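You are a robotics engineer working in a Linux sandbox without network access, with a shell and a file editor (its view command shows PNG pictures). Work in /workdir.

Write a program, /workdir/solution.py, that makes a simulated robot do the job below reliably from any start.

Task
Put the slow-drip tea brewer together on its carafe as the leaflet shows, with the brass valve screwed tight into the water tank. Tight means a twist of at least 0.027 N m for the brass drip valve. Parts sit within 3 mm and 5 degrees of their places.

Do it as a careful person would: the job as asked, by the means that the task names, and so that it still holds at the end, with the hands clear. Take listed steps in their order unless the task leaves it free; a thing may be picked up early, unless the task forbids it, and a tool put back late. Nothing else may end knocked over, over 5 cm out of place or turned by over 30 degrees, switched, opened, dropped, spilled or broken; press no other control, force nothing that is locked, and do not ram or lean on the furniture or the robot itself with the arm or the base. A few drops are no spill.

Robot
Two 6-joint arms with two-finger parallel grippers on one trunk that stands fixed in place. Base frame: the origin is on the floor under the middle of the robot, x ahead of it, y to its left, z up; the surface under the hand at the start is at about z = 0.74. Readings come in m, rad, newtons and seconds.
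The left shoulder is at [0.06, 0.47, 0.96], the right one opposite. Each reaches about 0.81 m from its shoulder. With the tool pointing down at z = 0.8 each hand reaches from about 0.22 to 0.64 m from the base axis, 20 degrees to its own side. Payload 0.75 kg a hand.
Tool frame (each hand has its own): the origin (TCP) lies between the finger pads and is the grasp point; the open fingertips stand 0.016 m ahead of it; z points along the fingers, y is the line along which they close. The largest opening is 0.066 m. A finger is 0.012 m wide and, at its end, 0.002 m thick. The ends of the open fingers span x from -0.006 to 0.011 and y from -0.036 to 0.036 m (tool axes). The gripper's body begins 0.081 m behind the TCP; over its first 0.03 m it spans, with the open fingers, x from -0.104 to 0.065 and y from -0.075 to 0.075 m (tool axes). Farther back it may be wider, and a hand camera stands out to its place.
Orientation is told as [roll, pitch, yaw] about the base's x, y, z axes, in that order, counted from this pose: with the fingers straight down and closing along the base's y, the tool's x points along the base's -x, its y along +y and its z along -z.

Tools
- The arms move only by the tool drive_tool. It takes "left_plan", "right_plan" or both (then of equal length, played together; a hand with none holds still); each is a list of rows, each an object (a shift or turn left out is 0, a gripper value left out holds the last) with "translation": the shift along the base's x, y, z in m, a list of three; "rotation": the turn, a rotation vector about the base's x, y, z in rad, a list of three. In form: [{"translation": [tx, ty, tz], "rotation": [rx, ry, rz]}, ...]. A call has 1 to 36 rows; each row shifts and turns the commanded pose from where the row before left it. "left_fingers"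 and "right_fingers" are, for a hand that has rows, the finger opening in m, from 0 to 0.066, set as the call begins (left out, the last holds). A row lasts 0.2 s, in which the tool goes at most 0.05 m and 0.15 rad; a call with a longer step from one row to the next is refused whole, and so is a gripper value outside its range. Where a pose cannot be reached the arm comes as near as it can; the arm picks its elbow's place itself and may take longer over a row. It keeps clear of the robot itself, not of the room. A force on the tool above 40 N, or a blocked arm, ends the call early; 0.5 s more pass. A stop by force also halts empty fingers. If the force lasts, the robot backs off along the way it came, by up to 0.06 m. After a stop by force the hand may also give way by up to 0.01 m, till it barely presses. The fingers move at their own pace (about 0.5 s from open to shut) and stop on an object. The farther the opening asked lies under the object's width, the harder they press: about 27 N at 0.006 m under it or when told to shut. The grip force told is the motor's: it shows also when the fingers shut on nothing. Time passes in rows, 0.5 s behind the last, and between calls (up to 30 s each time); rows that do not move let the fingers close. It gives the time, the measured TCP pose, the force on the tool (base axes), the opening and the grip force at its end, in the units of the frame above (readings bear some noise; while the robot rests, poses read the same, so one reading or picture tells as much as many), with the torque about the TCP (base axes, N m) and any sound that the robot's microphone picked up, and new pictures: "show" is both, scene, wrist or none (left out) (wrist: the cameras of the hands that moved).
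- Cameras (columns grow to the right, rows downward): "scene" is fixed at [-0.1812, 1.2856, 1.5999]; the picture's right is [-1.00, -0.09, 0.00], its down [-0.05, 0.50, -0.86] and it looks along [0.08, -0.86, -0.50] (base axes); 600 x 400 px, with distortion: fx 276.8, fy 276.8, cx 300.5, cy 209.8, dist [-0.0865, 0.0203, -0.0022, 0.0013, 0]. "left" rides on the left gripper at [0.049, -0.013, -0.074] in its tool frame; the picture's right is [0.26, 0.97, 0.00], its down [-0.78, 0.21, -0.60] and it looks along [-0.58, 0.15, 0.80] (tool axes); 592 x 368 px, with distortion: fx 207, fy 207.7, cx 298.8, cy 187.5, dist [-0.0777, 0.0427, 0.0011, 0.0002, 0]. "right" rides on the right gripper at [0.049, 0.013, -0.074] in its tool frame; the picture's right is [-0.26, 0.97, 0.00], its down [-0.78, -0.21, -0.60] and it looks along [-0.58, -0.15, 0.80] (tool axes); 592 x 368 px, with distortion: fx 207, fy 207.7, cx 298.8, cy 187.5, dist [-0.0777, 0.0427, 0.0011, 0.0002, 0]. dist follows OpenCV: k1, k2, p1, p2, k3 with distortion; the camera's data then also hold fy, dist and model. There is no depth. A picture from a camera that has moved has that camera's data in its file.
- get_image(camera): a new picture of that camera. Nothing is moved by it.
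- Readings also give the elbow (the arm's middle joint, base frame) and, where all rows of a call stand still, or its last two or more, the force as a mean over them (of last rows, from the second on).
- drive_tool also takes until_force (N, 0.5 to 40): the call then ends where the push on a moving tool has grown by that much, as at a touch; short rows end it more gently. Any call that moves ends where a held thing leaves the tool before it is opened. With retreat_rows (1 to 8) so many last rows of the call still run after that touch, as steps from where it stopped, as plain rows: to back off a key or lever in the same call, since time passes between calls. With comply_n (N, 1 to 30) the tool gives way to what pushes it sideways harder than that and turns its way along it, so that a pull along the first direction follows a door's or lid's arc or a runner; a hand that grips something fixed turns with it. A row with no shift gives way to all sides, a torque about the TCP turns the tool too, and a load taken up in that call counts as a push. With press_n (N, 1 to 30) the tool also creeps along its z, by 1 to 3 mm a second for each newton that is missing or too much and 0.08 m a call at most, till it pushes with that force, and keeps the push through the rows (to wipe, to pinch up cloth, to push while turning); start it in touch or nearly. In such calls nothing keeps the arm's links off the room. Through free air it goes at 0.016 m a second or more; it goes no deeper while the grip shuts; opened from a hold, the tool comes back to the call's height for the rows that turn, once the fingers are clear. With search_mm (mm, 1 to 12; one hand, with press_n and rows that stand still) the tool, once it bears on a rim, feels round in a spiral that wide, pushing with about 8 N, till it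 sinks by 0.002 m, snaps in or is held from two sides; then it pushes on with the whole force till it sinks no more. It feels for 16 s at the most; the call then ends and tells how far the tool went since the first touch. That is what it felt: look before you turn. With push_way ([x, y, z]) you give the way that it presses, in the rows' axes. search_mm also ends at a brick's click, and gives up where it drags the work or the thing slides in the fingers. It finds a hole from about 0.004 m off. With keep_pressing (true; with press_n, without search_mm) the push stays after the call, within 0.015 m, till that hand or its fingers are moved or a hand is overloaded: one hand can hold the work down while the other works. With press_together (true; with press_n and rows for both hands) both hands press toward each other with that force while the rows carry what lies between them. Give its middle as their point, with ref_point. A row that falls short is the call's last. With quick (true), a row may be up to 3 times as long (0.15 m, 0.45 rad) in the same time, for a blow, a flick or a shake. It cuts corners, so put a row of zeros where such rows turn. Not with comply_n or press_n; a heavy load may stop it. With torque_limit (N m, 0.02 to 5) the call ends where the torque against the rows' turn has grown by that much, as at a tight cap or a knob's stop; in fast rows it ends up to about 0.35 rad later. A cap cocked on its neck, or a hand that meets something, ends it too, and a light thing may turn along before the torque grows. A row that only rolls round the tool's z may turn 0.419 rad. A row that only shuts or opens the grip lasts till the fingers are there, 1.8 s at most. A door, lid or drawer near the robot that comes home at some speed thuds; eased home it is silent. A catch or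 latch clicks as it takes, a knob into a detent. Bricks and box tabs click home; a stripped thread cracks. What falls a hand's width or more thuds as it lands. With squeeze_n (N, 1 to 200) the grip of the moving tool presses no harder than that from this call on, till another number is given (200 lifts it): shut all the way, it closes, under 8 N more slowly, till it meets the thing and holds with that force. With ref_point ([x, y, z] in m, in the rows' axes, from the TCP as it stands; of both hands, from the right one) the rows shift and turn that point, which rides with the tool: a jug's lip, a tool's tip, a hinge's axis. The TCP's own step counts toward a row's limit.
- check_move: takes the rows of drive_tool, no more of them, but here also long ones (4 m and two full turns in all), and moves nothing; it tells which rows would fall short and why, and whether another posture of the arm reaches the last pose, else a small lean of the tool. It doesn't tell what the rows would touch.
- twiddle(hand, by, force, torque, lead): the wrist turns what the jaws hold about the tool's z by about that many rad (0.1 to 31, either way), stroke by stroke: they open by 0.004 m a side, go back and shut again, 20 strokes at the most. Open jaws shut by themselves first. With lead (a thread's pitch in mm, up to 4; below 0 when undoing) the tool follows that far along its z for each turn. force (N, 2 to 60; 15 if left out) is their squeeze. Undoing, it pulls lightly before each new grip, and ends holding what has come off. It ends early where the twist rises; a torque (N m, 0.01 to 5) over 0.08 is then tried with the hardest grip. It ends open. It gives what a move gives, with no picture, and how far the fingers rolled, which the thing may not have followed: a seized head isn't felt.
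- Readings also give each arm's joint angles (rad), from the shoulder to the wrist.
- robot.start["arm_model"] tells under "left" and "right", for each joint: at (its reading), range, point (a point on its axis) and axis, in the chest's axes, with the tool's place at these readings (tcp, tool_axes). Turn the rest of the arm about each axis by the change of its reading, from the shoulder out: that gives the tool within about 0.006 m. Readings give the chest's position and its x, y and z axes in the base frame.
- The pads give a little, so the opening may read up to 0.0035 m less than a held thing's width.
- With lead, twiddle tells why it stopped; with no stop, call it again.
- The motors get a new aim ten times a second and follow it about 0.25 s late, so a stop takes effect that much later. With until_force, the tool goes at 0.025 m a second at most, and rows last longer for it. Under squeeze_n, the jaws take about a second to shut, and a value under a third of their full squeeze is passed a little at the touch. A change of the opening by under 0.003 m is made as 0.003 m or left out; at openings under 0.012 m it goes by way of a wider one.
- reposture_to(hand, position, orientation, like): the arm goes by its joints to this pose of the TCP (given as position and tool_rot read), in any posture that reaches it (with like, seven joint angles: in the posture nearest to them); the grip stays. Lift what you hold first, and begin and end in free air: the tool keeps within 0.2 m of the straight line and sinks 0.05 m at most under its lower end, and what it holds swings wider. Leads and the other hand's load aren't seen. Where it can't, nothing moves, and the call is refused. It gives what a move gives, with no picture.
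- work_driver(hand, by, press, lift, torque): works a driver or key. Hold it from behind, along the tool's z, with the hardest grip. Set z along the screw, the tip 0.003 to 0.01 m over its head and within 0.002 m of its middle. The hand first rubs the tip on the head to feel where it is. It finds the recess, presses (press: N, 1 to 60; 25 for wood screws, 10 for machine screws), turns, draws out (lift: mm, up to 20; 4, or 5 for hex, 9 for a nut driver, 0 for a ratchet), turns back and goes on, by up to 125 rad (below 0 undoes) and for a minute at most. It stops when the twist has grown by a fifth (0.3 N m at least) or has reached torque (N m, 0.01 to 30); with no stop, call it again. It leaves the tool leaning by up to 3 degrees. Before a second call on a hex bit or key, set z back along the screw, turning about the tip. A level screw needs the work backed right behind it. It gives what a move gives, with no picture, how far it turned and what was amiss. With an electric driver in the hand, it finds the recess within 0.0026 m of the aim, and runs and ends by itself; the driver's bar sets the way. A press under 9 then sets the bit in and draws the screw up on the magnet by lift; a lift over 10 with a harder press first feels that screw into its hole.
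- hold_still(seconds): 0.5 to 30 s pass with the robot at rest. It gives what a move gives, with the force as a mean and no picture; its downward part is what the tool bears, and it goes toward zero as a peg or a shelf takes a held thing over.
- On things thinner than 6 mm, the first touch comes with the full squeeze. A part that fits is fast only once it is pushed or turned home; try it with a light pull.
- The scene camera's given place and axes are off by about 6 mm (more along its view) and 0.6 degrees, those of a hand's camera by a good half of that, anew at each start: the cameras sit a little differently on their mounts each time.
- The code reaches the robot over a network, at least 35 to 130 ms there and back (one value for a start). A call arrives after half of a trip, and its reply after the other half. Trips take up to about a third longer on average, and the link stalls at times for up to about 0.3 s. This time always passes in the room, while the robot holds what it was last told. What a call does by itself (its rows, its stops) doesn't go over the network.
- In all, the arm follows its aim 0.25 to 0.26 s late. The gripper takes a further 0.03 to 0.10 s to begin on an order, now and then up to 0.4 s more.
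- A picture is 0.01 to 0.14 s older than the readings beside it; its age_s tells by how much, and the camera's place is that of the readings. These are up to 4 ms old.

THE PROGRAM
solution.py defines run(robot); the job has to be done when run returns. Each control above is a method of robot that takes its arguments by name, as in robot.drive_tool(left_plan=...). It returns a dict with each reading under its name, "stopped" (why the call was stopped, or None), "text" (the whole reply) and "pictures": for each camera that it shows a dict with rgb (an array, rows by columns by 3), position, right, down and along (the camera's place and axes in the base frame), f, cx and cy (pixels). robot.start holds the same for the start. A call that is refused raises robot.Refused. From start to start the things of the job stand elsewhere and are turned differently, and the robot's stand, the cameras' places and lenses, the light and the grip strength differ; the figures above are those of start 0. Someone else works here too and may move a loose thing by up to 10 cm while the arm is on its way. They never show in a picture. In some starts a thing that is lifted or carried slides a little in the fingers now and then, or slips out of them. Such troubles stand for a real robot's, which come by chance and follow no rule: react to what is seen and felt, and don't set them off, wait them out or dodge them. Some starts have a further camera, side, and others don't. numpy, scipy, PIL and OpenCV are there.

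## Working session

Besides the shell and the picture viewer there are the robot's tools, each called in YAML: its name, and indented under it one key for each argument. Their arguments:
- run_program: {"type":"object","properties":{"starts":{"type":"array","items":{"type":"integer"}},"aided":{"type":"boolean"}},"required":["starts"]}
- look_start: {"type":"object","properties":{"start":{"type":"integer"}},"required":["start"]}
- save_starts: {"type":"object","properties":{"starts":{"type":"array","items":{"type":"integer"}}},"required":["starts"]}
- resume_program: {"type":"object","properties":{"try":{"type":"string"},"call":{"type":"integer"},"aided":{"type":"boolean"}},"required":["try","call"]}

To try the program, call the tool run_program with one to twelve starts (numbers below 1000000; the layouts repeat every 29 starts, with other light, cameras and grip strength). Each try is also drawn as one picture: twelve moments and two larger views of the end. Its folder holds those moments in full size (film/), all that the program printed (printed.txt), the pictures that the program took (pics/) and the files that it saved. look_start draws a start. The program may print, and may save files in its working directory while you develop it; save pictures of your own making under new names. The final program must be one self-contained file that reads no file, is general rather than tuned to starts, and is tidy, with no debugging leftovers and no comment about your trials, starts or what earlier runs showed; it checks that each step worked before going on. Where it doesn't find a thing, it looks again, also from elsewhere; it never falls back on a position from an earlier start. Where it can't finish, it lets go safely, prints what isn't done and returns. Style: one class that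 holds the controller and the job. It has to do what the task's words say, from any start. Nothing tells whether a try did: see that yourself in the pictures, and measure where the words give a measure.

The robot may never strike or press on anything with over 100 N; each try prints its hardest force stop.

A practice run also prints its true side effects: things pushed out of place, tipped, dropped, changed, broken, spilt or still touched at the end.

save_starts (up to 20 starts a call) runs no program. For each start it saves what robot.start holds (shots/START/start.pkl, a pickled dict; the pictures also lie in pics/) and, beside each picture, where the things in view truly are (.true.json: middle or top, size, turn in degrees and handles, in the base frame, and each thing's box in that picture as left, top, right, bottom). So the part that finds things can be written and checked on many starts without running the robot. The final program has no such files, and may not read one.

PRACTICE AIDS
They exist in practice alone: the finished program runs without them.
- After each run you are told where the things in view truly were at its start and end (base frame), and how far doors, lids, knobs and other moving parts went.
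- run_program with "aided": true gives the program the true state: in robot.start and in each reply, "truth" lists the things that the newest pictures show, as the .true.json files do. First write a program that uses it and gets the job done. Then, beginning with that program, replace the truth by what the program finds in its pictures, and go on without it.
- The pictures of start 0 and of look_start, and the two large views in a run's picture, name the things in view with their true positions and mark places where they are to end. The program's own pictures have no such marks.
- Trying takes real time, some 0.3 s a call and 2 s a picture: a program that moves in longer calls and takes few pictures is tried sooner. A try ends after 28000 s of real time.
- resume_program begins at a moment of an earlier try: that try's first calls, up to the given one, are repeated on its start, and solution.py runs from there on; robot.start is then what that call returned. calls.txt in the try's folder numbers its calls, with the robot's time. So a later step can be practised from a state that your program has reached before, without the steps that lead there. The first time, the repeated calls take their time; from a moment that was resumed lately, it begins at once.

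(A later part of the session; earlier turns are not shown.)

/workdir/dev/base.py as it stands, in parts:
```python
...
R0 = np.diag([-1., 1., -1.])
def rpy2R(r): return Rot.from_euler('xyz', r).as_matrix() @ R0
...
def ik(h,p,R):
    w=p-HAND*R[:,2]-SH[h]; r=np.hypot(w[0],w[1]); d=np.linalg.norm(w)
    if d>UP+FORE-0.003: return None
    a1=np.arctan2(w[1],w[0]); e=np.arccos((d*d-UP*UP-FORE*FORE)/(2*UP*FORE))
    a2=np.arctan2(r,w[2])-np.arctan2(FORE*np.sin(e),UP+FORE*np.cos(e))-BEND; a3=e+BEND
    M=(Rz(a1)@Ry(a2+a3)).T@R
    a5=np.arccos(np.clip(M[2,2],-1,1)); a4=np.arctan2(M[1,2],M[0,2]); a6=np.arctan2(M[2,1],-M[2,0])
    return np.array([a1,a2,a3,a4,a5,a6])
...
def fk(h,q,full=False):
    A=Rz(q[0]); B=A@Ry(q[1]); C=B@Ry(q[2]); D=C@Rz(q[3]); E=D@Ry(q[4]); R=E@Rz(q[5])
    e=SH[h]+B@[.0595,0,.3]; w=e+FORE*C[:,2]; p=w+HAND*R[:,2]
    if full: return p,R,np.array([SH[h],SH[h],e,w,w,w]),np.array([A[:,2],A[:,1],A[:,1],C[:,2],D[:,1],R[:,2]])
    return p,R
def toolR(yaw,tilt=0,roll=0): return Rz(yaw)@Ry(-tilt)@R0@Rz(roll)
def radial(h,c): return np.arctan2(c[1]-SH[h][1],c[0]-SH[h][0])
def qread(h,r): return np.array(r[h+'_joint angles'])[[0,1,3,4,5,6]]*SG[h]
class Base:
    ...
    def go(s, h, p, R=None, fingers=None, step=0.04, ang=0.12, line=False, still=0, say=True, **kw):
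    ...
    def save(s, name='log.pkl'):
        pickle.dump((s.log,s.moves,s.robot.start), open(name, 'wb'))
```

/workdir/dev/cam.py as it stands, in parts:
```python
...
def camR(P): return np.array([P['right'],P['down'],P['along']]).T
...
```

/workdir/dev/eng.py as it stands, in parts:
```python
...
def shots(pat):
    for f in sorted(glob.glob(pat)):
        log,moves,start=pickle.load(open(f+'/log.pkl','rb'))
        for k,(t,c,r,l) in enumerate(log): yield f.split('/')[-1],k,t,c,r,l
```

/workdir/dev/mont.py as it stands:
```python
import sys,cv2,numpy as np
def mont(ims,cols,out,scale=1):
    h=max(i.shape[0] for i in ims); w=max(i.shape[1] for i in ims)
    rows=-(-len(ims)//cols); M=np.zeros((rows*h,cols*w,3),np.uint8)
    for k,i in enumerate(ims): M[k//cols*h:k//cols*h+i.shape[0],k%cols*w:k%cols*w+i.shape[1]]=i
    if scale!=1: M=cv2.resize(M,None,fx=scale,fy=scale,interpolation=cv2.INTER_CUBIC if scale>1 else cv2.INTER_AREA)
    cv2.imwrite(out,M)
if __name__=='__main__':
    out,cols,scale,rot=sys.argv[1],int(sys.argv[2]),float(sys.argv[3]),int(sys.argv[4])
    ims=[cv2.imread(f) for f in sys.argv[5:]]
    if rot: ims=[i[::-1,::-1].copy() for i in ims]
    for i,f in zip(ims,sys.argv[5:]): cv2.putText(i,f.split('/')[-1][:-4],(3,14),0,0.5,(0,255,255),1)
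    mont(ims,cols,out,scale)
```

```bash
cd /workdir; python - <<'E'
import pickle
log,moves,start=pickle.load(open('runs/011_start1/log.pkl','rb'))
print(start.keys())
print({k:v for k,v in moves[3][3].items() if k!='truth'})
print(log[0][2]['truth'][:3])
print({k:v for k,v in log[0][2]['pictures']['left'].items() if k!='rgb'})
print(start['arm_model'])
E
```

```text
dict_keys(['stopped', 'text', 'time', 'left_position', 'left_tool_rot', 'left_ft_force', 'left_moment', 'left_finger_gap', 'left_grip_force', 'left_joint angles', 'left_elbow', 'right_position', 'right_tool_rot', 'right_ft_force', 'right_moment', 'right_finger_gap', 'right_grip_force', 'right_joint angles', 'right_elbow', 'chest position', 'chest axes', 'truth', 'pictures', 'arm_model'])
{'stopped': None, 'time': 8.7, 'left_position': [0.4787, 0.0979, 0.9728], 'left_tool_rot': [-0.005, -0.134, -0.728], 'left_ft_force': [-5.1, 3.1, 0.8], 'left_moment': [0.16, 0.28, -0.06], 'left_finger_gap': 0.066, 'left_grip_force': 0.1, 'left_joint angles': [0.724, 0.674, 0.0, 0.852, 0.005, 1.482, -0.005], 'left_elbow': [0.2354, 0.3151, 1.1571], 'right_position': [0.3019, -0.5499, 1.0806], 'right_tool_rot': [0.012, 0.014, 0.0], 'right_ft_force': [7.8, -1.2, 2.4], 'right_moment': [0.0, -0.09, -0.04], 'right_finger_gap': 0.066, 'right_grip_force': 0.1, 'right_joint angles': [-0.325, -0.332, 0.0, 1.845, 0.007, 1.646, -0.326], 'right_elbow': [0.0212, -0.4569, 1.263], "left joints allow a turn about the tool's z of": [2.967, -2.967], 'chest position': [-0.0, -0.0, 0.9601], 'chest axes': [[1.0, 0.0, 0.0], [0.0, 1.0, 0.0], [0.0, 0.0, 1.0]]}
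[{'name': 'glass carafe', 'centre': [0.467, 0.003, 0.784], 'size': [0.121, 0.088, 0.088], 'yaw': -154.0, 'tilt': 0, 'foot_top_z': [0.74, 0.828]}, {'name': 'black collar', 'centre': [0.329, 0.117, 0.753], 'size': [0.058, 0.057, 0.026], 'yaw': 15.0, 'tilt': 0, 'foot_top_z': [0.74, 0.766]}, {'name': 'short glass chamber', 'centre': [0.554, -0.357, 0.769], 'size': [0.056, 0.056, 0.058], 'yaw': -103.0, 'tilt': 0, 'foot_top_z': [0.74, 0.798]}]
{'position': array([0.2945, 0.1309, 1.0732]), 'right': array([0.63  , 0.7737, 0.0667]), 'down': array([ 0.7136, -0.6106,  0.3436]), 'along': array([ 0.3065, -0.1689, -0.9368]), 'f': 207.0, 'cx': 298.8, 'cy': 187.5, 'fy': 207.7, 'dist': array([-0.0777,  0.0427,  0.0011,  0.0002,  0.    ]), 'model': 'radial', 'age_s': 0.025}
{'left': {'at': [0.94859, 0.49724, 0.00017, 1.13813, 0.00017, 1.52123, 0.94614], 'range': [[-3.05433, 3.05433], [-1.81514, 1.22173], [0.0, 0.0], [0.03491, 3.10669], [-3.05433, 3.05433], [-1.8326, 2.19911], [-3.05433, 3.05433]], 'point': [[0.06, 0.47, -0.048], [0.06, 0.47, 0.0], [0.06, 0.47, 0.0], [0.1739, 0.3112, 0.2353], [0.2903, 0.149, 0.2224], [0.3484, 0.0679, 0.2159], [0.3475, 0.0692, 0.1112]], 'axis': [[0.0, 0.0, -1.0], [0.8125, 0.5829, 0.0], [0.0, 0.0, 0.0], [0.8125, 0.5829, 0.0], [-0.5817, 0.8109, 0.0646], [0.8125, 0.5829, -0.0001], [0.0088, -0.0121, 0.9999]], 'slides': [False, False, False, False, False, False, False], 'tcp': [0.3467, 0.0704, 0.0162], 'tool_axes': [[-1.0, 0.0016, 0.0081], [0.0017, 0.9999, 0.0121], [-0.008, 0.0121, -0.9999]]}, 'right': {'at': [0.43092, 0.09058, 0.0, 1.57551, 0.00122, 1.48754, 0.42883], 'range': [[-3.05433, 3.05433], [-1.81514, 1.22173], [0.0, 0.0], [0.03491, 3.10669], [-3.05433, 3.05433], [-1.8326, 2.19911], [-3.05433, 3.05433]], 'point': [[0.06, -0.47, -0.0481], [0.06, -0.47, 0.0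], [0.06, -0.47, 0.0], [0.1385, -0.4339, 0.2934], [0.3194, -0.3507, 0.2744], [0.4099, -0.3091, 0.2648], [0.4087, -0.3095, 0.1601]], 'axis': [[0.0, 0.0, 1.0], [-0.4178, 0.9085, 0.0], [0.0, 0.0, 0.0], [-0.4178, 0.9085, 0.0], [0.9044, 0.4159, -0.0951], [-0.4177, 0.9086, 0.0012], [-0.0114, -0.0039, -0.9999]], 'slides': [False, False, False, False, False, False, False], 'tcp': [0.4077, -0.3099, 0.0651], 'tool_axes': [[-0.9999, -0.0013, 0.0106], [-0.0014, 1.0, -0.0039], [-0.0106, -0.0039, -0.9999]]}}
```

```bash
cd /workdir/dev; python - <<'E'
from eng import *
np.set_printoptions(suppress=True,precision=1,linewidth=170)
for run in ('010_start0','010_start9'):
    log,moves,start=pickle.load(open(f'../runs/{run}/log.pkl','rb'))
    M=[m for m in moves if m[0]=='left']
    q0=ik('left',M[0][1],M[0][2])
    qc=np.array([ik('left',m[1],m[2]) for m in M])-q0
    qm=np.array([ik('left',np.array(m[3]['left_position']),rpy2R(m[3]['left_tool_rot'])) for m in M])-q0
    t=np.array([m[3]['time'] for m in M])
    for j in range(6):
        sl=slice(20*j,20*j+24)
        print(run,'j',j+1); print(' c',qc[sl,j]*1e3); print(' m',qm[sl,j]*1e3)
    print(t[:24]); print((qm-qc)[-8:]*1e3)
E
```

```text
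010_start0 j 1
 c [  0.   6.  12.  18.  24.  18.  12.   6.   0.  -6. -12. -18. -24. -18. -12.  -6.   0.   6.  12.  18.  24.   0.  -0.   0.]
 m [  5.6   6.9  12.8  23.1  25.8  20.9  17.4  10.3   6.5   0.3  -6.9 -12.7 -19.  -18.8 -12.2  -6.5   1.6   5.8  10.1  14.1  24.6   2.9   2.    1.3]
010_start0 j 2
 c [  0.   0.  12.  24.  36.  48.  36.  24.  12.   0. -12. -24. -36. -48. -36. -24. -12.   0.  12.  24.  36.  48.   0.  -0.]
 m [ -0.6  -0.5   4.2  20.9  32.   42.3  43.2  41.3  41.6  33.2  19.9   9.7  -2.6 -12.7 -12.1 -12.2 -13.   -5.    2.9  14.1  30.5  39.8  34.8  28.5]
010_start0 j 3
 c [  0.  -0.   0.  12.  24.  36.  48.  36.  24.  12.   0. -12. -24. -36. -48. -36. -24. -12.   0.  12.  24.  36.  48.   0.]
 m [  0.8   1.9  -0.7   6.7  24.4  32.5  39.5  41.   31.9  17.1   2.3 -12.2 -26.6 -32.1 -42.8 -38.6 -30.3 -16.9  -7.3   3.3  20.6  34.8  45.9   9.3]
010_start0 j 4
 c [ -0.  -0.  -0.   0.  12.  24.  36.  48.  36.  24.  12.   0. -12. -24. -36. -48. -36. -24. -12.   0.  12.  24.  36.  48.]
 m [ -6.9  -6.9  -6.8  -6.9   0.1  17.3  22.4  35.6  31.6  23.4  12.3  -1.8 -11.9 -26.2 -37.3 -47.4 -45.4 -33.3 -21.1  -9.    4.1  17.3  23.3  35.6]
010_start0 j 5
 c [  0.   0.   0.   0.   0.  12.  24.  36.  48.  36.  24.  12.   0. -12. -24. -36. -48. -36. -24. -12.   0.  12.  24.  36.]
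 m [ 11.1  11.6  14.1  12.8  11.6  13.9  31.3  46.9  50.3  50.1  44.7  24.6  20.    7.1 -12.2 -20.6 -33.  -32.5 -21.3  -4.7  14.1  12.   29.3  48.9]
010_start0 j 6
 c [  0.  -0.  -0.  -0.  -0.   0.  12.  24.  36.  48.  36.  24.  12.   0. -12. -24. -36. -48. -36. -24. -12.   0.  12.  24.]
 m [  5.6   5.5   6.7   6.8   6.6   7.6  10.3  26.   38.9  57.7  47.3  33.7  16.6  14.4  -1.2 -16.  -20.  -39.2 -34.2 -22.4 -10.8   3.2  15.9  30.1]
[ 5.4  6.2  7.   7.8  8.5  9.4 10.2 11.2 12.  12.9 13.7 14.5 15.3 16.2 17.  17.9 18.7 19.6 20.3 21.2 22.  22.9 23.7 24.4]
[[  3.2  10.6  -0.8  -9.   12.6   1. ]
 [  3.4  11.8  -6.   -9.9  17.3   8.2]
 [  2.4  11.9  -7.2  -7.9  18.3   6. ]
 [  2.8  10.9  -6.3  -8.9  16.5   7.5]
 [  3.2  12.7  -9.1  -8.9  17.5   7.9]
 [  3.   12.9  -9.7  -8.9  17.9   7.8]
 [  2.9  13.1 -10.4  -8.9  18.4   7.6]
 [  2.9  13.  -10.6  -8.9  18.7   7.6]]
010_start9 j 1
 c [  0.   6.  12.  18.  24.  18.  12.   6.   0.  -6. -12. -18. -24. -18. -12.  -6.   0.   6.  12.  18.  24.   0.  -0.   0.]
 m [  2.3  10.5  15.4  21.1  24.6  26.2  18.5  15.8   9.1   3.5  -5.7 -11.1 -16.8 -16.7  -9.9  -5.1  -2.2   8.1  10.4  16.9  21.4  12.9  10.4   9. ]
010_start9 j 2
 c [  0.   0.  12.  24.  36.  48.  36.  24.  12.   0. -12. -24. -36. -48. -36. -24. -12.   0.  12.  24.  36.  48.   0.  -0.]
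 m [25.  24.7 23.7 23.2 29.6 39.8 46.1 46.2 44.7 37.8 23.3 11.4  0.4 -8.8 -9.4 -9.4 -9.2 -2.3  6.1 22.7 32.9 42.7 43.3 36.3]
010_start9 j 3
 c [  0.  -0.   0.  12.  24.  36.  48.  36.  24.  12.   0. -12. -24. -36. -48. -36. -24. -12.   0.  12.  24.  36.  48.   0.]
 m [-17.5 -16.5 -20.1 -17.9   3.3  15.2  26.4  26.   23.2   1.2  -8.1 -24.7 -35.7 -60.2 -61.3 -60.5 -50.8 -40.8 -22.1 -16.8   0.4  10.9  25.4 -10. ]
010_start9 j 4
 c [ -0.  -0.  -0.   0.  12.  24.  36.  48.  36.  24.  12.   0. -12. -24. -36. -48. -36. -24. -12.   0.  12.  24.  36.  48.]
 m [ -8.7  -8.6  -7.6 -10.8  -1.7  14.3  21.4  33.6  28.5  16.3   8.3  -6.9 -13.9 -33.1 -39.2 -56.3 -47.2 -37.1 -26.1 -12.   -2.9   9.3  21.4  33.5]
010_start9 j 5
 c [  0.   0.   0.   0.   0.  12.  24.  36.  48.  36.  24.  12.   0. -12. -24. -36. -48. -36. -24. -12.   0.  12.  24.  36.]
 m [ 28.2  27.1  27.7  26.8  28.2  38.7  48.2  58.3  69.1  69.3  56.1  45.7  39.1  24.5  16.3   2.9 -16.9 -15.3  -5.6   7.9  23.7  38.1  40.2  61.9]
010_start9 j 6
 c [  0.  -0.  -0.  -0.  -0.   0.  12.  24.  36.  48.  36.  24.  12.   0. -12. -24. -36. -48. -36. -24. -12.   0.  12.  24.]
 m [  9.7   9.3   9.5   9.1   9.1   9.   16.4  25.4  39.2  53.6  46.5  34.7  21.8  15.7   0.1 -14.8 -23.7 -39.  -34.  -19.7 -16.5   1.8  18.6  24. ]
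[ 5.   5.8  6.6  7.4  8.4  9.3 10.2 11.1 11.9 12.8 13.6 14.5 15.3 16.2 17.1 18.  18.8 19.7 20.5 21.4 22.2 23.2 24.1 24.9]
[[  5.1  12.7 -15.1  -8.9  25.9   3.7]
 [  5.5  11.7 -13.9  -9.8  24.3  12.2]
 [  5.5  12.3 -15.2  -9.8  26.   11.2]
 [  5.5  12.3 -15.5  -9.8  26.3  11.2]
 [  5.5  12.2 -15.7  -9.8  26.6  11.2]
 [  5.2  12.2 -16.   -9.8  26.9  10.9]
 [  5.   12.4 -16.6  -9.8  27.4  10.7]
 [  5.   10.9 -14.7  -9.9  24.9  10.8]]
```

```bash
cd /workdir; cat > dev/e9.py <<'E'
def run(robot):
    b = Base(robot)
    b.cmd={h:(b.cmd[h][0],R0) for h in b.cmd}
    b.go('right',[0.3,-0.55,1.08],toolR(0),say=False)
    h='left'; c=np.array([0.36,0.10,0.98]); q0=ik(h,c,toolR(radial(h,c),0.0))
    b.go(h,*fk(h,q0),say=False)
    for k in range(12):
        q=q0.copy(); q[0]+=1e-5*(k%2); b.go(h,*fk(h,q),say=False,line=True)
    for rep in range(2):
        b.go(h,*fk(h,q0-0.05),say=False,line=True)
        for k in range(30): b.go(h,*fk(h,q0+0.002*k),say=False,line=True)
    for rep in range(10):
        b.go(h,*fk(h,q0-0.05),say=False,line=True); b.go(h,*fk(h,q0),say=False,line=True)
    for rep in range(10):
        b.go(h,*fk(h,q0-0.05),say=False,line=True); b.go(h,*fk(h,q0),say=False,line=True,step=0.008,still=2)
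    b.save()
E
cat dev/base.py dev/e9.py > solution.py
```

```text
(no output)
```

run_program:
  starts: [0]

```text
start 0: the program ran to its end; ended at 122 s after 116 calls; force stops 0; side effects: none; picture: runs/012_start0/film.png
truly, at the start (base frame, m): glass carafe middle [0.555, 0.169, 0.784], turned -106.0 degrees; black collar middle [0.411, 0.217, 0.753], turned -151.0 degrees; short glass chamber middle [0.583, 0.038, 0.769], turned 36.0 degrees; steel flower basket middle [0.52, 0.415, 0.763], turned -77.0 degrees; copper shower plate middle [0.292, -0.128, 0.75], turned -135.0 degrees; blue-striped water tank middle [0.343, -0.025, 0.775], turned 90.0 degrees; bamboo lid middle [0.289, 0.131, 0.749], turned -120.0 degrees; brass drip valve middle [0.314, 0.324, 0.803], turned -59.0 degrees; bamboo valve holder middle [0.314, 0.324, 0.751], turned -59.0 degrees
truly, at the end (base frame, m): glass carafe middle [0.555, 0.169, 0.784], turned -106.0 degrees; black collar middle [0.411, 0.217, 0.753], turned -151.0 degrees; short glass chamber middle [0.583, 0.038, 0.769], turned 36.0 degrees; steel flower basket middle [0.52, 0.415, 0.763], turned -77.0 degrees; copper shower plate middle [0.292, -0.128, 0.75], turned -135.0 degrees; blue-striped water tank middle [0.343, -0.025, 0.775], turned 90.0 degrees; bamboo lid middle [0.289, 0.131, 0.749], turned -120.0 degrees; brass drip valve middle [0.314, 0.324, 0.803], turned -59.0 degrees; bamboo valve holder middle [0.314, 0.324, 0.751], turned -59.0 degrees; leaflet middle [0.75, 0.159, 0.873], turned -88.0 degrees
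```

```bash
cd /workdir/dev; python - <<'E'
from eng import *
np.set_printoptions(suppress=True,precision=1,linewidth=200)
log,moves,start=pickle.load(open(f'../runs/012_start0/log.pkl','rb'))
M=[m for m in moves if m[0]=='left']
qc=np.array([ik('left',m[1],m[2]) for m in M])
qm=np.array([ik('left',np.array(m[3]['left_position']),rpy2R(m[3]['left_tool_rot'])) for m in M])
e=(qm-qc)*1e3
print(e[:13].T); print(e[14:44].T); print(e[45:75].T); print(e[76:95:2].T); print(e[96::2].T)
E
```

```text
[[ 8.1  7.3  7.2  6.9  6.9  6.5  6.3  6.2  6.1  6.   6.5  6.5  6.5]
 [-4.7 -3.5 -2.7 -2.1 -1.6 -2.5 -2.2 -1.4 -1.1 -0.8 -0.1 -0.1  0.5]
 [ 0.9 -1.  -2.3 -3.2 -4.3 -2.3 -2.7 -3.8 -4.2 -4.7 -5.9 -5.9 -6.7]
 [-9.  -9.  -9.  -9.  -9.  -9.  -9.  -9.  -9.  -9.  -9.  -9.  -9. ]
 [19.8 16.6 17.1 17.4 18.  15.8 16.  16.2 16.4 16.5 17.  17.  17.3]
 [ 4.3  5.5  5.4  5.1  5.2  4.7  4.6  4.5  4.3  4.2  4.7  4.7  4.7]]
[[  0.6  -0.3  -0.7  -1.2  -2.9  -0.6  -1.7  -2.3  -1.8  -0.9  -1.2   0.1  -0.8   1.5   1.3  -0.6   1.3   0.    0.8  -1.4  -0.5   0.8  -1.6   2.    1.2   2.    0.1   0.7   1.2   1.2]
 [ -7.6  -6.6  -5.   -5.5  -7.5  -9.7  -8.1  -2.7  -4.   -3.2  -2.1  -4.3  -3.3  -5.6  -1.2  -3.6  -5.8  -7.1  -8.5  -6.2  -8.1  -4.8  -6.8  -9.4  -6.4  -7.7  -6.7  -9.9  -8.8  -9.7]
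 [ -8.3  -7.7  -5.7  -0.9  -1.9   0.4  -2.8  -4.6  -5.2  -5.4  -8.5  -5.3  -8.2  -5.2  -8.   -6.   -3.9  -1.2  -1.9  -3.3  -1.1  -2.3  -2.8   1.   -0.7   0.   -1.3  -0.3  -0.6   4.4]
 [-10.   -9.   -7.  -10.   -5.8  -7.7  -9.6  -8.4 -10.3  -7.   -8.8  -9.5  -6.2  -8.1  -8.4 -10.3 -11.3  -7.2 -10.9  -8.5 -10.3 -10.4 -10.3 -11.5 -12.1 -11.5  -7.5 -10.1  -8.5  -8.7]
 [  5.8   8.3   8.7   7.5   6.4   3.3   4.9  10.2   8.2   8.5  11.4   9.3   9.1   5.4  12.6  10.2   7.    4.4   4.5   8.5   5.2   8.9   7.3   4.    7.6   6.    6.9   3.1   5.    3.7]
 [ -1.   -2.2  -4.9  -5.4  -0.6   1.7  -0.4  -2.2  -1.8  -1.2  -1.5  -0.3  -0.5  -1.2  -0.4  -2.3   5.5   2.8   1.7  -0.6  -1.8  -0.5  -2.    0.4  -2.3  -1.6   0.3   0.8  -0.7  -0.9]]
[[ -0.1   0.9   0.4   0.5   0.8  -0.5   1.8   0.3   1.1   1.1   0.5   0.9   1.    1.3  -0.1   0.1  -1.8  -0.1   1.2   1.8   0.5   0.1   1.8   2.2   1.    1.9   0.3   1.2   0.6   1.4]
 [ -5.1  -4.3  -5.   -7.7 -10.1  -6.2  -6.8  -8.3  -8.9 -10.2  -6.6  -9.6  -3.4  -4.6  -5.1  -5.1  -6.2  -8.1 -10.3  -9.4  -9.4 -11.   -5.3  -7.1  -8.8  -9.5  -7.6  -9.9 -10.2  -7. ]
 [ -5.8  -0.6  -4.1  -0.8   1.2   2.8  -1.1  -0.5  -0.5   1.8  -1.2  -0.   -4.   -6.2  -2.8  -1.9  -1.7   0.4   2.6  -0.8  -1.1  -1.9  -1.3  -1.8   1.1  -0.1   0.4   2.2   0.8  -1.5]
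 [-11.1  -9.  -11.   -7.9  -9.9  -7.8 -10.6  -6.3  -8.1 -10.   -8.7 -10.5  -8.2  -9.9  -6.6  -8.5  -4.3  -7.8  -9.3 -12.1  -3.7  -5.5  -7.3  -8.9  -5.4  -8.8  -7.   -7.7 -10.7  -7.9]
 [  0.9   8.    8.1   4.6   1.9   6.4   6.9   4.7   5.3   3.2   9.6   5.3  12.1  11.4   8.4   7.5   7.1   8.    4.9   5.2   4.    2.4   9.    7.2   4.7   3.6   8.    5.3   3.2   8. ]
 [  1.5   1.    0.4  -0.8  -2.6  -3.2  -1.8   2.2   2.9   1.    0.2   0.6  -1.6  -1.3  -2.   -3.8  -6.   -5.2  -3.    4.7   3.8   2.4   3.3   3.6   3.1   4.    2.5   1.3  -1.3  -2.5]]
[[  0.9   1.4   1.6   3.    2.7   1.2   1.4  -0.9   2.3  -0.6]
 [ -6.9  -5.1 -12.2  -6.2  -8.6  -7.  -12.2  -5.3 -12.5 -10.7]
 [ -9.4 -13.9  -3.9  -9.8  -8.9  -6.5   0.1 -10.6  -0.4  -3. ]
 [ -7.  -12.   -9.  -11.  -10.   -9.   -7.   -9.  -10.  -11. ]
 [  7.3   9.9   2.1   9.    5.6   4.5  -1.9   8.9   3.9   2.7]
 [ -2.9  -4.1  -2.1  -0.5  -0.9  -2.5  -2.4  -4.6  -3.2  -2.1]]
[[ -0.5  -0.3   1.7   2.1   0.9   2.4   5.4   1.8   0.7   3.2]
 [ -6.8  -5.    4.6  -2.8  -0.6  -1.6   2.1   4.8   3.1   9.1]
 [ -8.1 -10.7 -12.4 -15.3 -18.1 -19.5 -21.4 -28.7 -28.3 -33.3]
 [ -7.   -7.   -9.  -12.   -7.   -9.1 -10.  -10.   -7.   -9. ]
 [  8.   10.7  14.8  13.   16.7  16.1  23.4  22.   24.2  24.2]
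 [ -4.4  -0.2   4.9   0.6   1.9   5.6  10.7  10.1  -0.2   6.4]]
```

```bash
cd /workdir; tail -n 4 runs/012_start0/calls.txt | cut -c1-900; python - <<'E'
import sys; sys.path.insert(0,'dev')
from eng import *
np.set_printoptions(suppress=True,precision=2,linewidth=200)
log,moves,start=pickle.load(open(f'runs/012_start0/log.pkl','rb'))
M=[m for m in moves if m[0]=='left']
for m in M[76::2]:
    print((np.array(m[3]['left_position'])-m[1])*1e3, Rot.from_matrix(rpy2R(m[3]['left_tool_rot'])@m[2].T).as_rotvec()*1e3, m[3]['left_ft_force'])
a,b=M[-2],M[-1]; print((b[1]-a[1])*1e3,Rot.from_matrix(b[2]@a[2].T).as_rotvec()*1e3)
E
```

```text
113 116.2 s drive_tool
114 118.8 s drive_tool
115 119.8 s drive_tool
116 122.4 s drive_tool
[-0.4 -1.   6.1] [-11.4   -0.26   4.47] [0.1, -1.2, 3.6]
[-0.7 -1.9  6.6] [-14.56   3.61   6.44] [0.9, -0.1, 4.3]
[-0.7 -0.8  7. ] [-16.54  -1.86   4.43] [0.1, -0.8, 4.1]
[-0.4 -0.7  5.9] [-12.37   4.11   4.46] [0.2, -0.8, 3.2]
[-0.1 -1.   6.8] [-15.62   0.17   4.44] [-0.2, -2.0, 3.8]
[-0.7 -1.1  5.3] [-12.66   1.29   4.46] [0.2, -0.1, 3.4]
[-0.5 -0.5  5.8] [-15.28  -3.41   4.45] [0.3, 0.7, 3.7]
[-1.4 -1.8  5.7] [-11.11   2.56   4.47] [0.2, -0.4, 3.6]
[-1.3  0.2  6.1] [-13.3    2.06   6.45] [0.1, -0.5, 2.8]
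[-2.  -1.5  6. ] [-15.47   1.6    2.44] [0.5, -0.3, 4.2]
[-1.2 -1.1  5.7] [-9.85  1.01  4.47] [-1.4, -0.4, 4.0]
[-1.1 -1.1  5.6] [-8.29  2.29  0.48] [-0.9, 0.3, 3.3]
[-0.8 -0.6  1.5] [-0.22 11.4  -2.47] [2.3, -4.7, 5.1]
[-0.6 -1.5  5.9] [-11.45   6.16   2.47] [-0.9, -0.9, 4.2]
[-0.3 -1.2  5.7] [-5.96  4.18 -0.51] [-2.0, 1.5, 2.3]
[ 0.2 -1.3  6.6] [-9.55  3.85 -2.52] [0.2, -0.5, 4.0]
[0.6 0.2 5.4] [-3.17 10.29 -4.48] [-3.0, 2.5, 1.1]
[ 0.5 -2.4  6.3] [-7.83  6.54 -7.51] [-0.3, 0.1, 2.8]
[ 0.2 -1.9  7. ] [-5.19  4.8   1.49] [-0.3, -0.5, 3.5]
[ 1.6 -2.4  5.6] [-5.66  7.   -2.5 ] [0.4, -0.2, 2.9]
[ 15.86  35.38 -41.02] [150.52  48.21  -3.61]
```

```bash
cd /workdir/dev; python - <<'E'
from eng import *
np.set_printoptions(suppress=True,precision=1,linewidth=200)
log,moves,start=pickle.load(open(f'../runs/012_start0/log.pkl','rb'))
M=[m for m in moves if m[0]=='left']
qc=np.array([ik('left',m[1],m[2]) for m in M])
qm=np.array([ik('left',np.array(m[3]['left_position']),rpy2R(m[3]['left_tool_rot'])) for m in M])
qj=np.array([qread('left',m[3]) for m in M])
print(((qj-qc)*1e3)[14:44].T); print(((qj-qm)*1e3)[14:44].T)
P=np.array([np.array(m[3]['left_position'])-m[1] for m in M])*1e3
print(P[14:44].T); print(P[45:75].T)
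E
cat an6.py | head -40
```

```text
[[  1.5  -0.5   0.5  -1.5  -3.5  -0.5  -2.5  -2.5  -2.5  -1.5  -1.5   0.5  -0.5   1.5   1.5  -0.5   0.5   0.5   0.5  -0.5  -0.5   1.5  -0.5   2.5   0.5   1.5  -0.5   1.5   0.5   0.5]
 [ -7.4  -5.4  -4.4  -6.4  -8.4  -8.4  -7.4  -2.4  -4.4  -2.4  -2.4  -4.4  -3.4  -5.4  -2.4  -4.4  -6.4  -6.4  -8.4  -6.4  -8.4  -5.4  -7.4  -7.4  -4.4  -6.4  -7.4  -9.4  -7.4  -9.4]
 [ -9.5  -8.5  -6.5   0.5  -1.5  -2.5  -2.5  -4.5  -6.5  -6.5  -8.5  -5.5  -7.5  -5.5  -6.5  -6.5  -4.5  -1.5  -0.5  -2.5  -0.5  -2.5  -2.5   0.5  -1.5  -0.5  -0.5  -2.5  -2.5   4.5]
 [-10.   -9.   -7.   -9.   -6.   -8.  -10.   -9.  -11.   -6.   -8.  -10.   -7.   -9.   -7.   -9.  -11.   -8.  -10.   -8.  -10.  -11.  -11.  -13.  -11.  -10.   -7.   -9.   -7.   -9. ]
 [  8.3   8.3  11.3   9.3   5.3   7.3   5.3  11.3   9.3   9.3  12.3   8.3   8.3   8.3  11.3  11.3   7.3   5.3   3.3   8.3   6.3   9.3   7.3   5.3   9.3   7.3   6.3   4.3   6.3   4.3]
 [  0.   -2.   -2.   -4.    1.    2.    2.   -0.   -0.   -1.   -1.    1.   -1.   -0.   -0.   -2.    6.    4.    2.   -0.    0.   -0.   -2.    1.   -1.   -1.   -0.   -0.   -0.    0. ]]
[[ 0.9 -0.2  1.2 -0.3 -0.6  0.1 -0.8 -0.2 -0.7 -0.6 -0.3  0.4  0.3 -0.   0.2  0.  -0.8  0.5 -0.3  0.9  0.   0.7  1.1  0.5 -0.7 -0.5 -0.6  0.8 -0.7 -0.7]
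 [ 0.2  1.2  0.6 -0.9 -0.9  1.3  0.7  0.3 -0.4  0.8 -0.3 -0.1 -0.1  0.2 -1.2 -0.8 -0.6  0.7  0.1 -0.2 -0.3 -0.6 -0.6  2.   2.   1.3 -0.7  0.5  1.4  0.3]
 [-1.2 -0.8 -0.8  1.4  0.4 -2.9  0.3  0.1 -1.3 -1.1 -0.  -0.2  0.7 -0.3  1.5 -0.5 -0.6 -0.3  1.4  0.8  0.6 -0.2  0.3 -0.5 -0.8 -0.5  0.8 -2.2 -1.9  0.1]
 [ 0.   0.   0.   1.  -0.2 -0.3 -0.4 -0.6 -0.7  1.   0.8 -0.5 -0.8 -0.9  1.4  1.3  0.3 -0.8  0.9  0.5  0.3 -0.6 -0.7 -1.5  1.1  1.5  0.5  1.1  1.5 -0.3]
 [ 2.5  0.   2.6  1.9 -1.1  4.   0.4  1.1  1.1  0.8  0.9 -1.  -0.8  3.  -1.3  1.2  0.3  0.9 -1.2 -0.2  1.1  0.4  0.   1.4  1.7  1.3 -0.6  1.3  1.3  0.6]
 [ 1.   0.2  2.9  1.4  1.6  0.3  2.4  2.2  1.8  0.2  0.5  1.3 -0.5  1.2  0.4  0.3  0.5  1.2  0.3  0.6  1.8  0.5 -0.   0.6  1.3  0.6 -0.3 -0.8  0.7  0.9]]
[[-1.  -1.5 -1.7 -2.9 -2.6 -2.  -2.4 -2.7 -2.5 -1.7 -1.9 -1.8 -1.1 -0.6 -1.2 -2.1 -1.5 -1.4 -1.6 -2.3 -2.2 -2.1 -2.5 -1.7 -2.2 -1.8 -1.7 -1.5 -1.3 -2. ]
 [-1.5 -1.2 -0.7 -0.6 -0.9 -0.5 -1.4 -1.  -1.5 -0.9 -1.3 -0.7 -1.2 -0.7 -0.2 -1.1 -0.7 -0.5 -0.9 -0.9 -1.  -0.3 -1.3 -0.2 -0.3 -0.1 -0.3 -0.9 -0.3  0.5]
 [ 6.1  5.4  4.1  2.9  4.1  4.5  4.7  2.7  3.5  3.1  3.5  3.6  4.   4.1  3.   3.5  3.8  3.7  4.5  3.9  4.1  3.   4.   4.   3.2  3.6  3.5  4.6  4.2  3.2]]
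[[-1.1 -2.  -2.1 -1.6 -1.8 -2.7 -1.8 -1.4 -1.5 -1.9 -2.2 -2.  -1.8 -1.6 -1.7 -1.9 -1.9 -2.3 -2.  -1.7 -0.7 -0.8 -1.4 -1.2 -1.2 -1.1 -2.  -1.7 -1.8 -1.4]
 [-2.2  0.3 -0.7 -0.2 -0.4  0.4  0.1 -0.   0.1 -0.1  0.3 -0.2  0.3 -0.3 -0.1 -0.3 -0.3  0.2  0.3 -0.4  0.  -0.8  0.7  0.2  0.4 -0.2  0.3  0.4 -0.8  0.2]
 [ 4.2  2.2  3.6  3.9  4.4  2.2  3.6  4.1  4.4  4.2  3.5  4.5  2.9  4.   3.3  3.   3.4  3.8  4.1  4.6  4.7  5.6  3.   3.8  3.8  4.4  3.5  4.   4.4  3.7]]
from eng import *
np.set_printoptions(suppress=True,precision=1,linewidth=200)
f='/workdir/runs/010_start0'
log,moves,start=pickle.load(open(f+'/log.pkl','rb')); h='left'
M=moves[1:]; qc=np.array([ik(h,m[1],m[2]) for m in M]); q=np.array([ik(h,np.array(m[3][h+'_position']),rpy2R(m[3][h+'_tool_rot'])) for m in M]); qj=np.array([qread(h,m[3]) for m in M])
print('pose-vs-joint sd mrad',(q-qj).std(0)*1e3,(q-qj).mean(0)*1e3)
P=np.array([m[3][h+'_position'] for m in M]); Pc=np.array([m[1] for m in M]); Pj=np.array([fk(h,x)[0] for x in qj])
print('pos',(P-Pj).std(0)*1e3)
for i in list(range(0,22))+list(range(106,127)): print(i,((qj[i]-qc[i])*1e3).round(0),((P[i]-Pc[i])*1e3).round(1),M[i][3]['time'])
A=[]
for t,c,r,l in log:
    p=r['pictures'][h]; pp,RR=np.array(l[h+'_position']),rpy2R(l[h+'_tool_rot']); p2,R2=fk(h,qread(h,l))
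    A.append(np.r_[RR.T@(p['position']-pp),Rot.from_matrix(RR.T@camR(p)).as_rotvec(),R2.T@(p['position']-p2)])
A=np.array(A); print(A.mean(0)*1e3,A.std(0)*1e3)
```

```bash
cd /workdir/dev; python - <<'E'
from eng import *
from mont import mont
ims=[]
for run,k,t,c,r,l in shots('../runs/011_start2'):
    if c=='left' and k in (4,7):
        im=r['pictures'][c]['rgb'][::-1,::-1,::-1].astype(np.float32)
        im=(255*(im/255)**0.5).astype(np.uint8)
        ims.append(cv2.resize(im,None,fx=2.5,fy=2.5,interpolation=cv2.INTER_CUBIC)); print(l['left_finger_gap'])
mont(ims,1,'../pics/m.png')
E
```

```text
0.0659
0.012
```

View /workdir/pics/m.png

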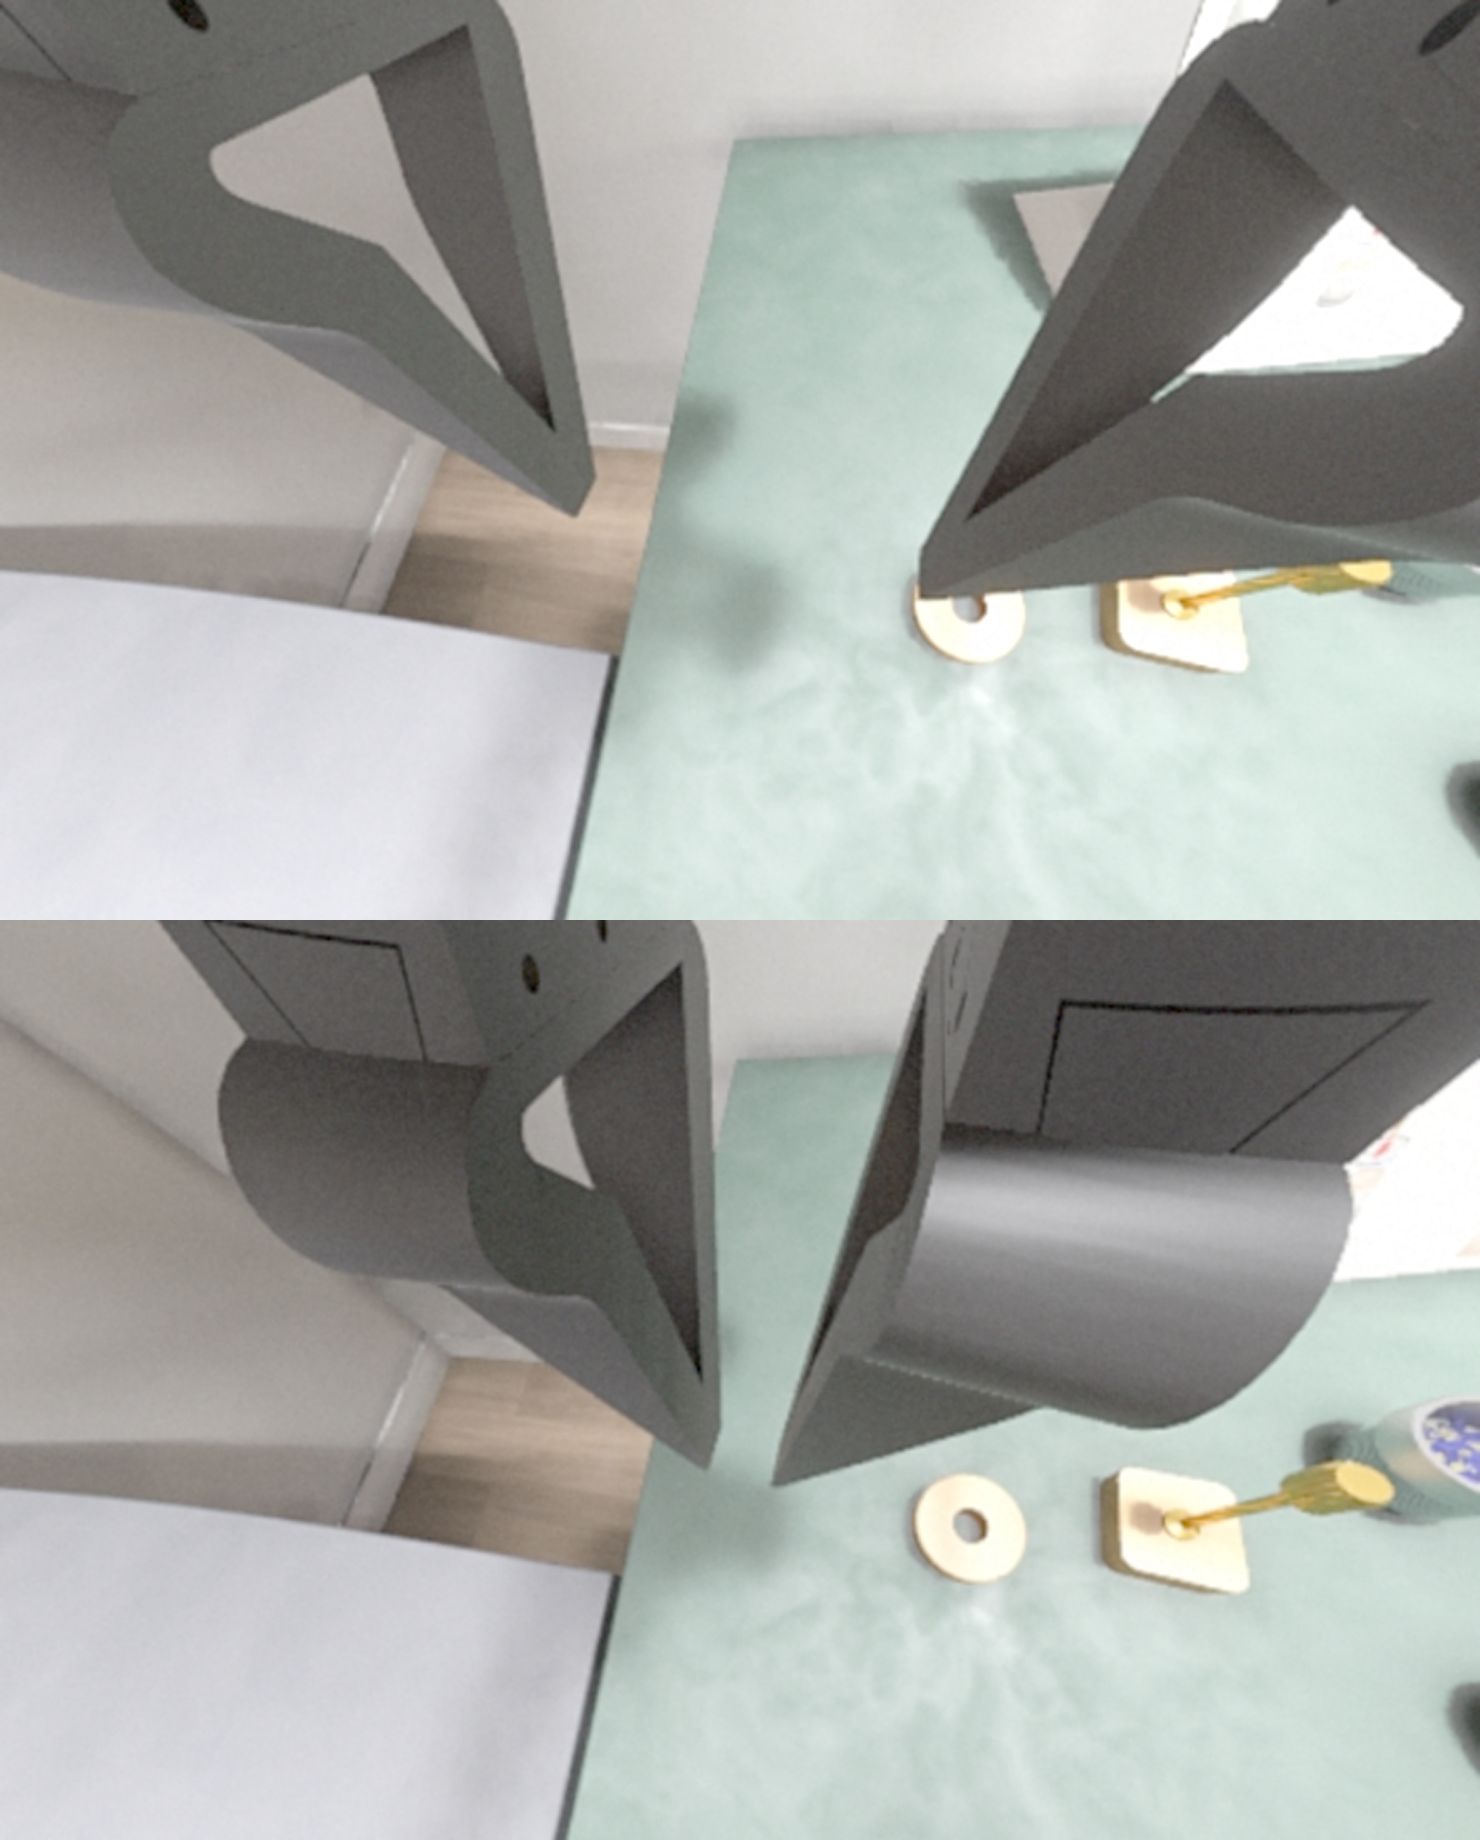

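```bash
cd /workdir/dev; cat > an8.py <<'E'
from eng import *
from mont import mont
np.set_printoptions(suppress=True,precision=2,linewidth=200)
# gather mean images by (run,hand,gap)
import collections
D=collections.defaultdict(list); MT={}
for run,k,t,c,r,l in shots('../runs/011_start*'):
    P=r['pictures'][c]; g=round(l[c+'_finger_gap'],3)
    g=0.066 if g>0.064 else g
    D[run,c,g].append(P['rgb'])
    p,R=np.array(l[c+'_position']),rpy2R(l[c+'_tool_rot'])
    MT.setdefault((run,c),[]).append((R.T@(P['position']-p),R.T@camR(P),{k:v for k,v in P.items() if k!='rgb'}))
out={}
for (run,c,g),v in D.items():
    im=np.mean([np.log(x.astype(np.float32).mean(2)+15) for x in v],0)
    out[run,c,g]=im
M={}
for k,v in MT.items():
    M[k]=(np.mean([a[0] for a in v],0),Rot.from_matrix([a[1] for a in v]).mean().as_matrix(),v[0][2])
    print(k,M[k][0]*1e3,Rot.from_matrix(M[k][1]).as_euler('xyz',True),v[0][2]['f'],v[0][2]['cx'],v[0][2]['cy'])
pickle.dump((out,M),open('fing.pkl','wb'))
ims=[cv2.cvtColor(np.clip((im[::-1,::-1]-3)*100,0,255).astype(np.uint8),cv2.COLOR_GRAY2BGR) for (r,c,g),im in out.items() if g==0.066]
mont(ims,6,'../pics/m.png',0.5)
E
python an8.py
```

```text
('011_start1', 'left') [ 48.33 -13.61 -73.5 ] [-36.64   0.04  75.09] 207.0 298.8 187.5
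('011_start1', 'right') [ 48.32  12.68 -74.26] [-36.66   0.05 104.78] 207.0 298.8 187.5
('011_start10', 'left') [ 49.26 -12.69 -73.19] [-36.72  -0.02  75.14] 207.0 298.8 187.5
('011_start10', 'right') [ 48.85  12.54 -74.14] [-36.7   -0.02 104.83] 207.0 298.8 187.5
('011_start13', 'left') [ 47.98 -12.18 -73.51] [-36.62   0.02  75.1 ] 207.0 298.8 187.5
('011_start13', 'right') [ 48.79  13.23 -74.1 ] [-36.64   0.01 104.73] 207.0 298.8 187.5
('011_start15', 'left') [ 46.75 -13.24 -71.62] [-36.68   0.08  75.19] 207.0 298.8 187.5
('011_start15', 'right') [ 48.07  12.96 -74.29] [-36.69   0.08 104.83] 207.0 298.8 187.5
('011_start16', 'left') [ 47.99 -13.76 -73.25] [-36.62   0.03  75.19] 207.0 298.8 187.5
('011_start16', 'right') [ 48.08  12.99 -74.21] [-36.64   0.06 104.86] 207.0 298.8 187.5
('011_start19', 'left') [ 47.69 -12.99 -73.51] [-36.63   0.09  75.21] 207.0 298.8 187.5
('011_start19', 'right') [ 47.    12.85 -72.43] [-36.66   0.08 104.87] 207.0 298.8 187.5
('011_start2', 'left') [ 48.7  -13.99 -73.08] [-36.67  -0.02  75.19] 207.0 298.8 187.5
('011_start2', 'right') [ 48.25  12.54 -74.38] [-36.68  -0.07 104.9 ] 207.0 298.8 187.5
('011_start24', 'left') [ 49.39 -13.07 -73.27] [-36.68  -0.    75.19] 207.0 298.8 187.5
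('011_start24', 'right') [ 48.58  12.52 -74.31] [-36.65  -0.01 104.83] 207.0 298.8 187.5
('011_start5', 'left') [ 48.17 -13.54 -73.54] [-36.6    0.08  75.12] 207.0 298.8 187.5
('011_start5', 'right') [ 48.18  12.86 -74.23] [-36.63   0.06 104.79] 207.0 298.8 187.5
('011_start6', 'left') [ 48.09 -13.57 -73.25] [-36.69   0.03  75.18] 207.0 298.8 187.5
('011_start6', 'right') [ 48.29  12.98 -74.3 ] [-36.7    0.03 104.89] 207.0 298.8 187.5
('011_start7', 'left') [ 49.11 -12.25 -73.31] [-36.71  -0.14  75.24] 207.0 298.8 187.5
('011_start7', 'right') [ 48.95  12.71 -74.28] [-36.64  -0.16 104.9 ] 207.0 298.8 187.5
('011_start8', 'left') [ 48.19 -12.2  -73.52] [-36.64   0.06  75.12] 207.0 298.8 187.5
('011_start8', 'right') [ 48.71  13.17 -74.12] [-36.63   0.02 104.75] 207.0 298.8 187.5
```

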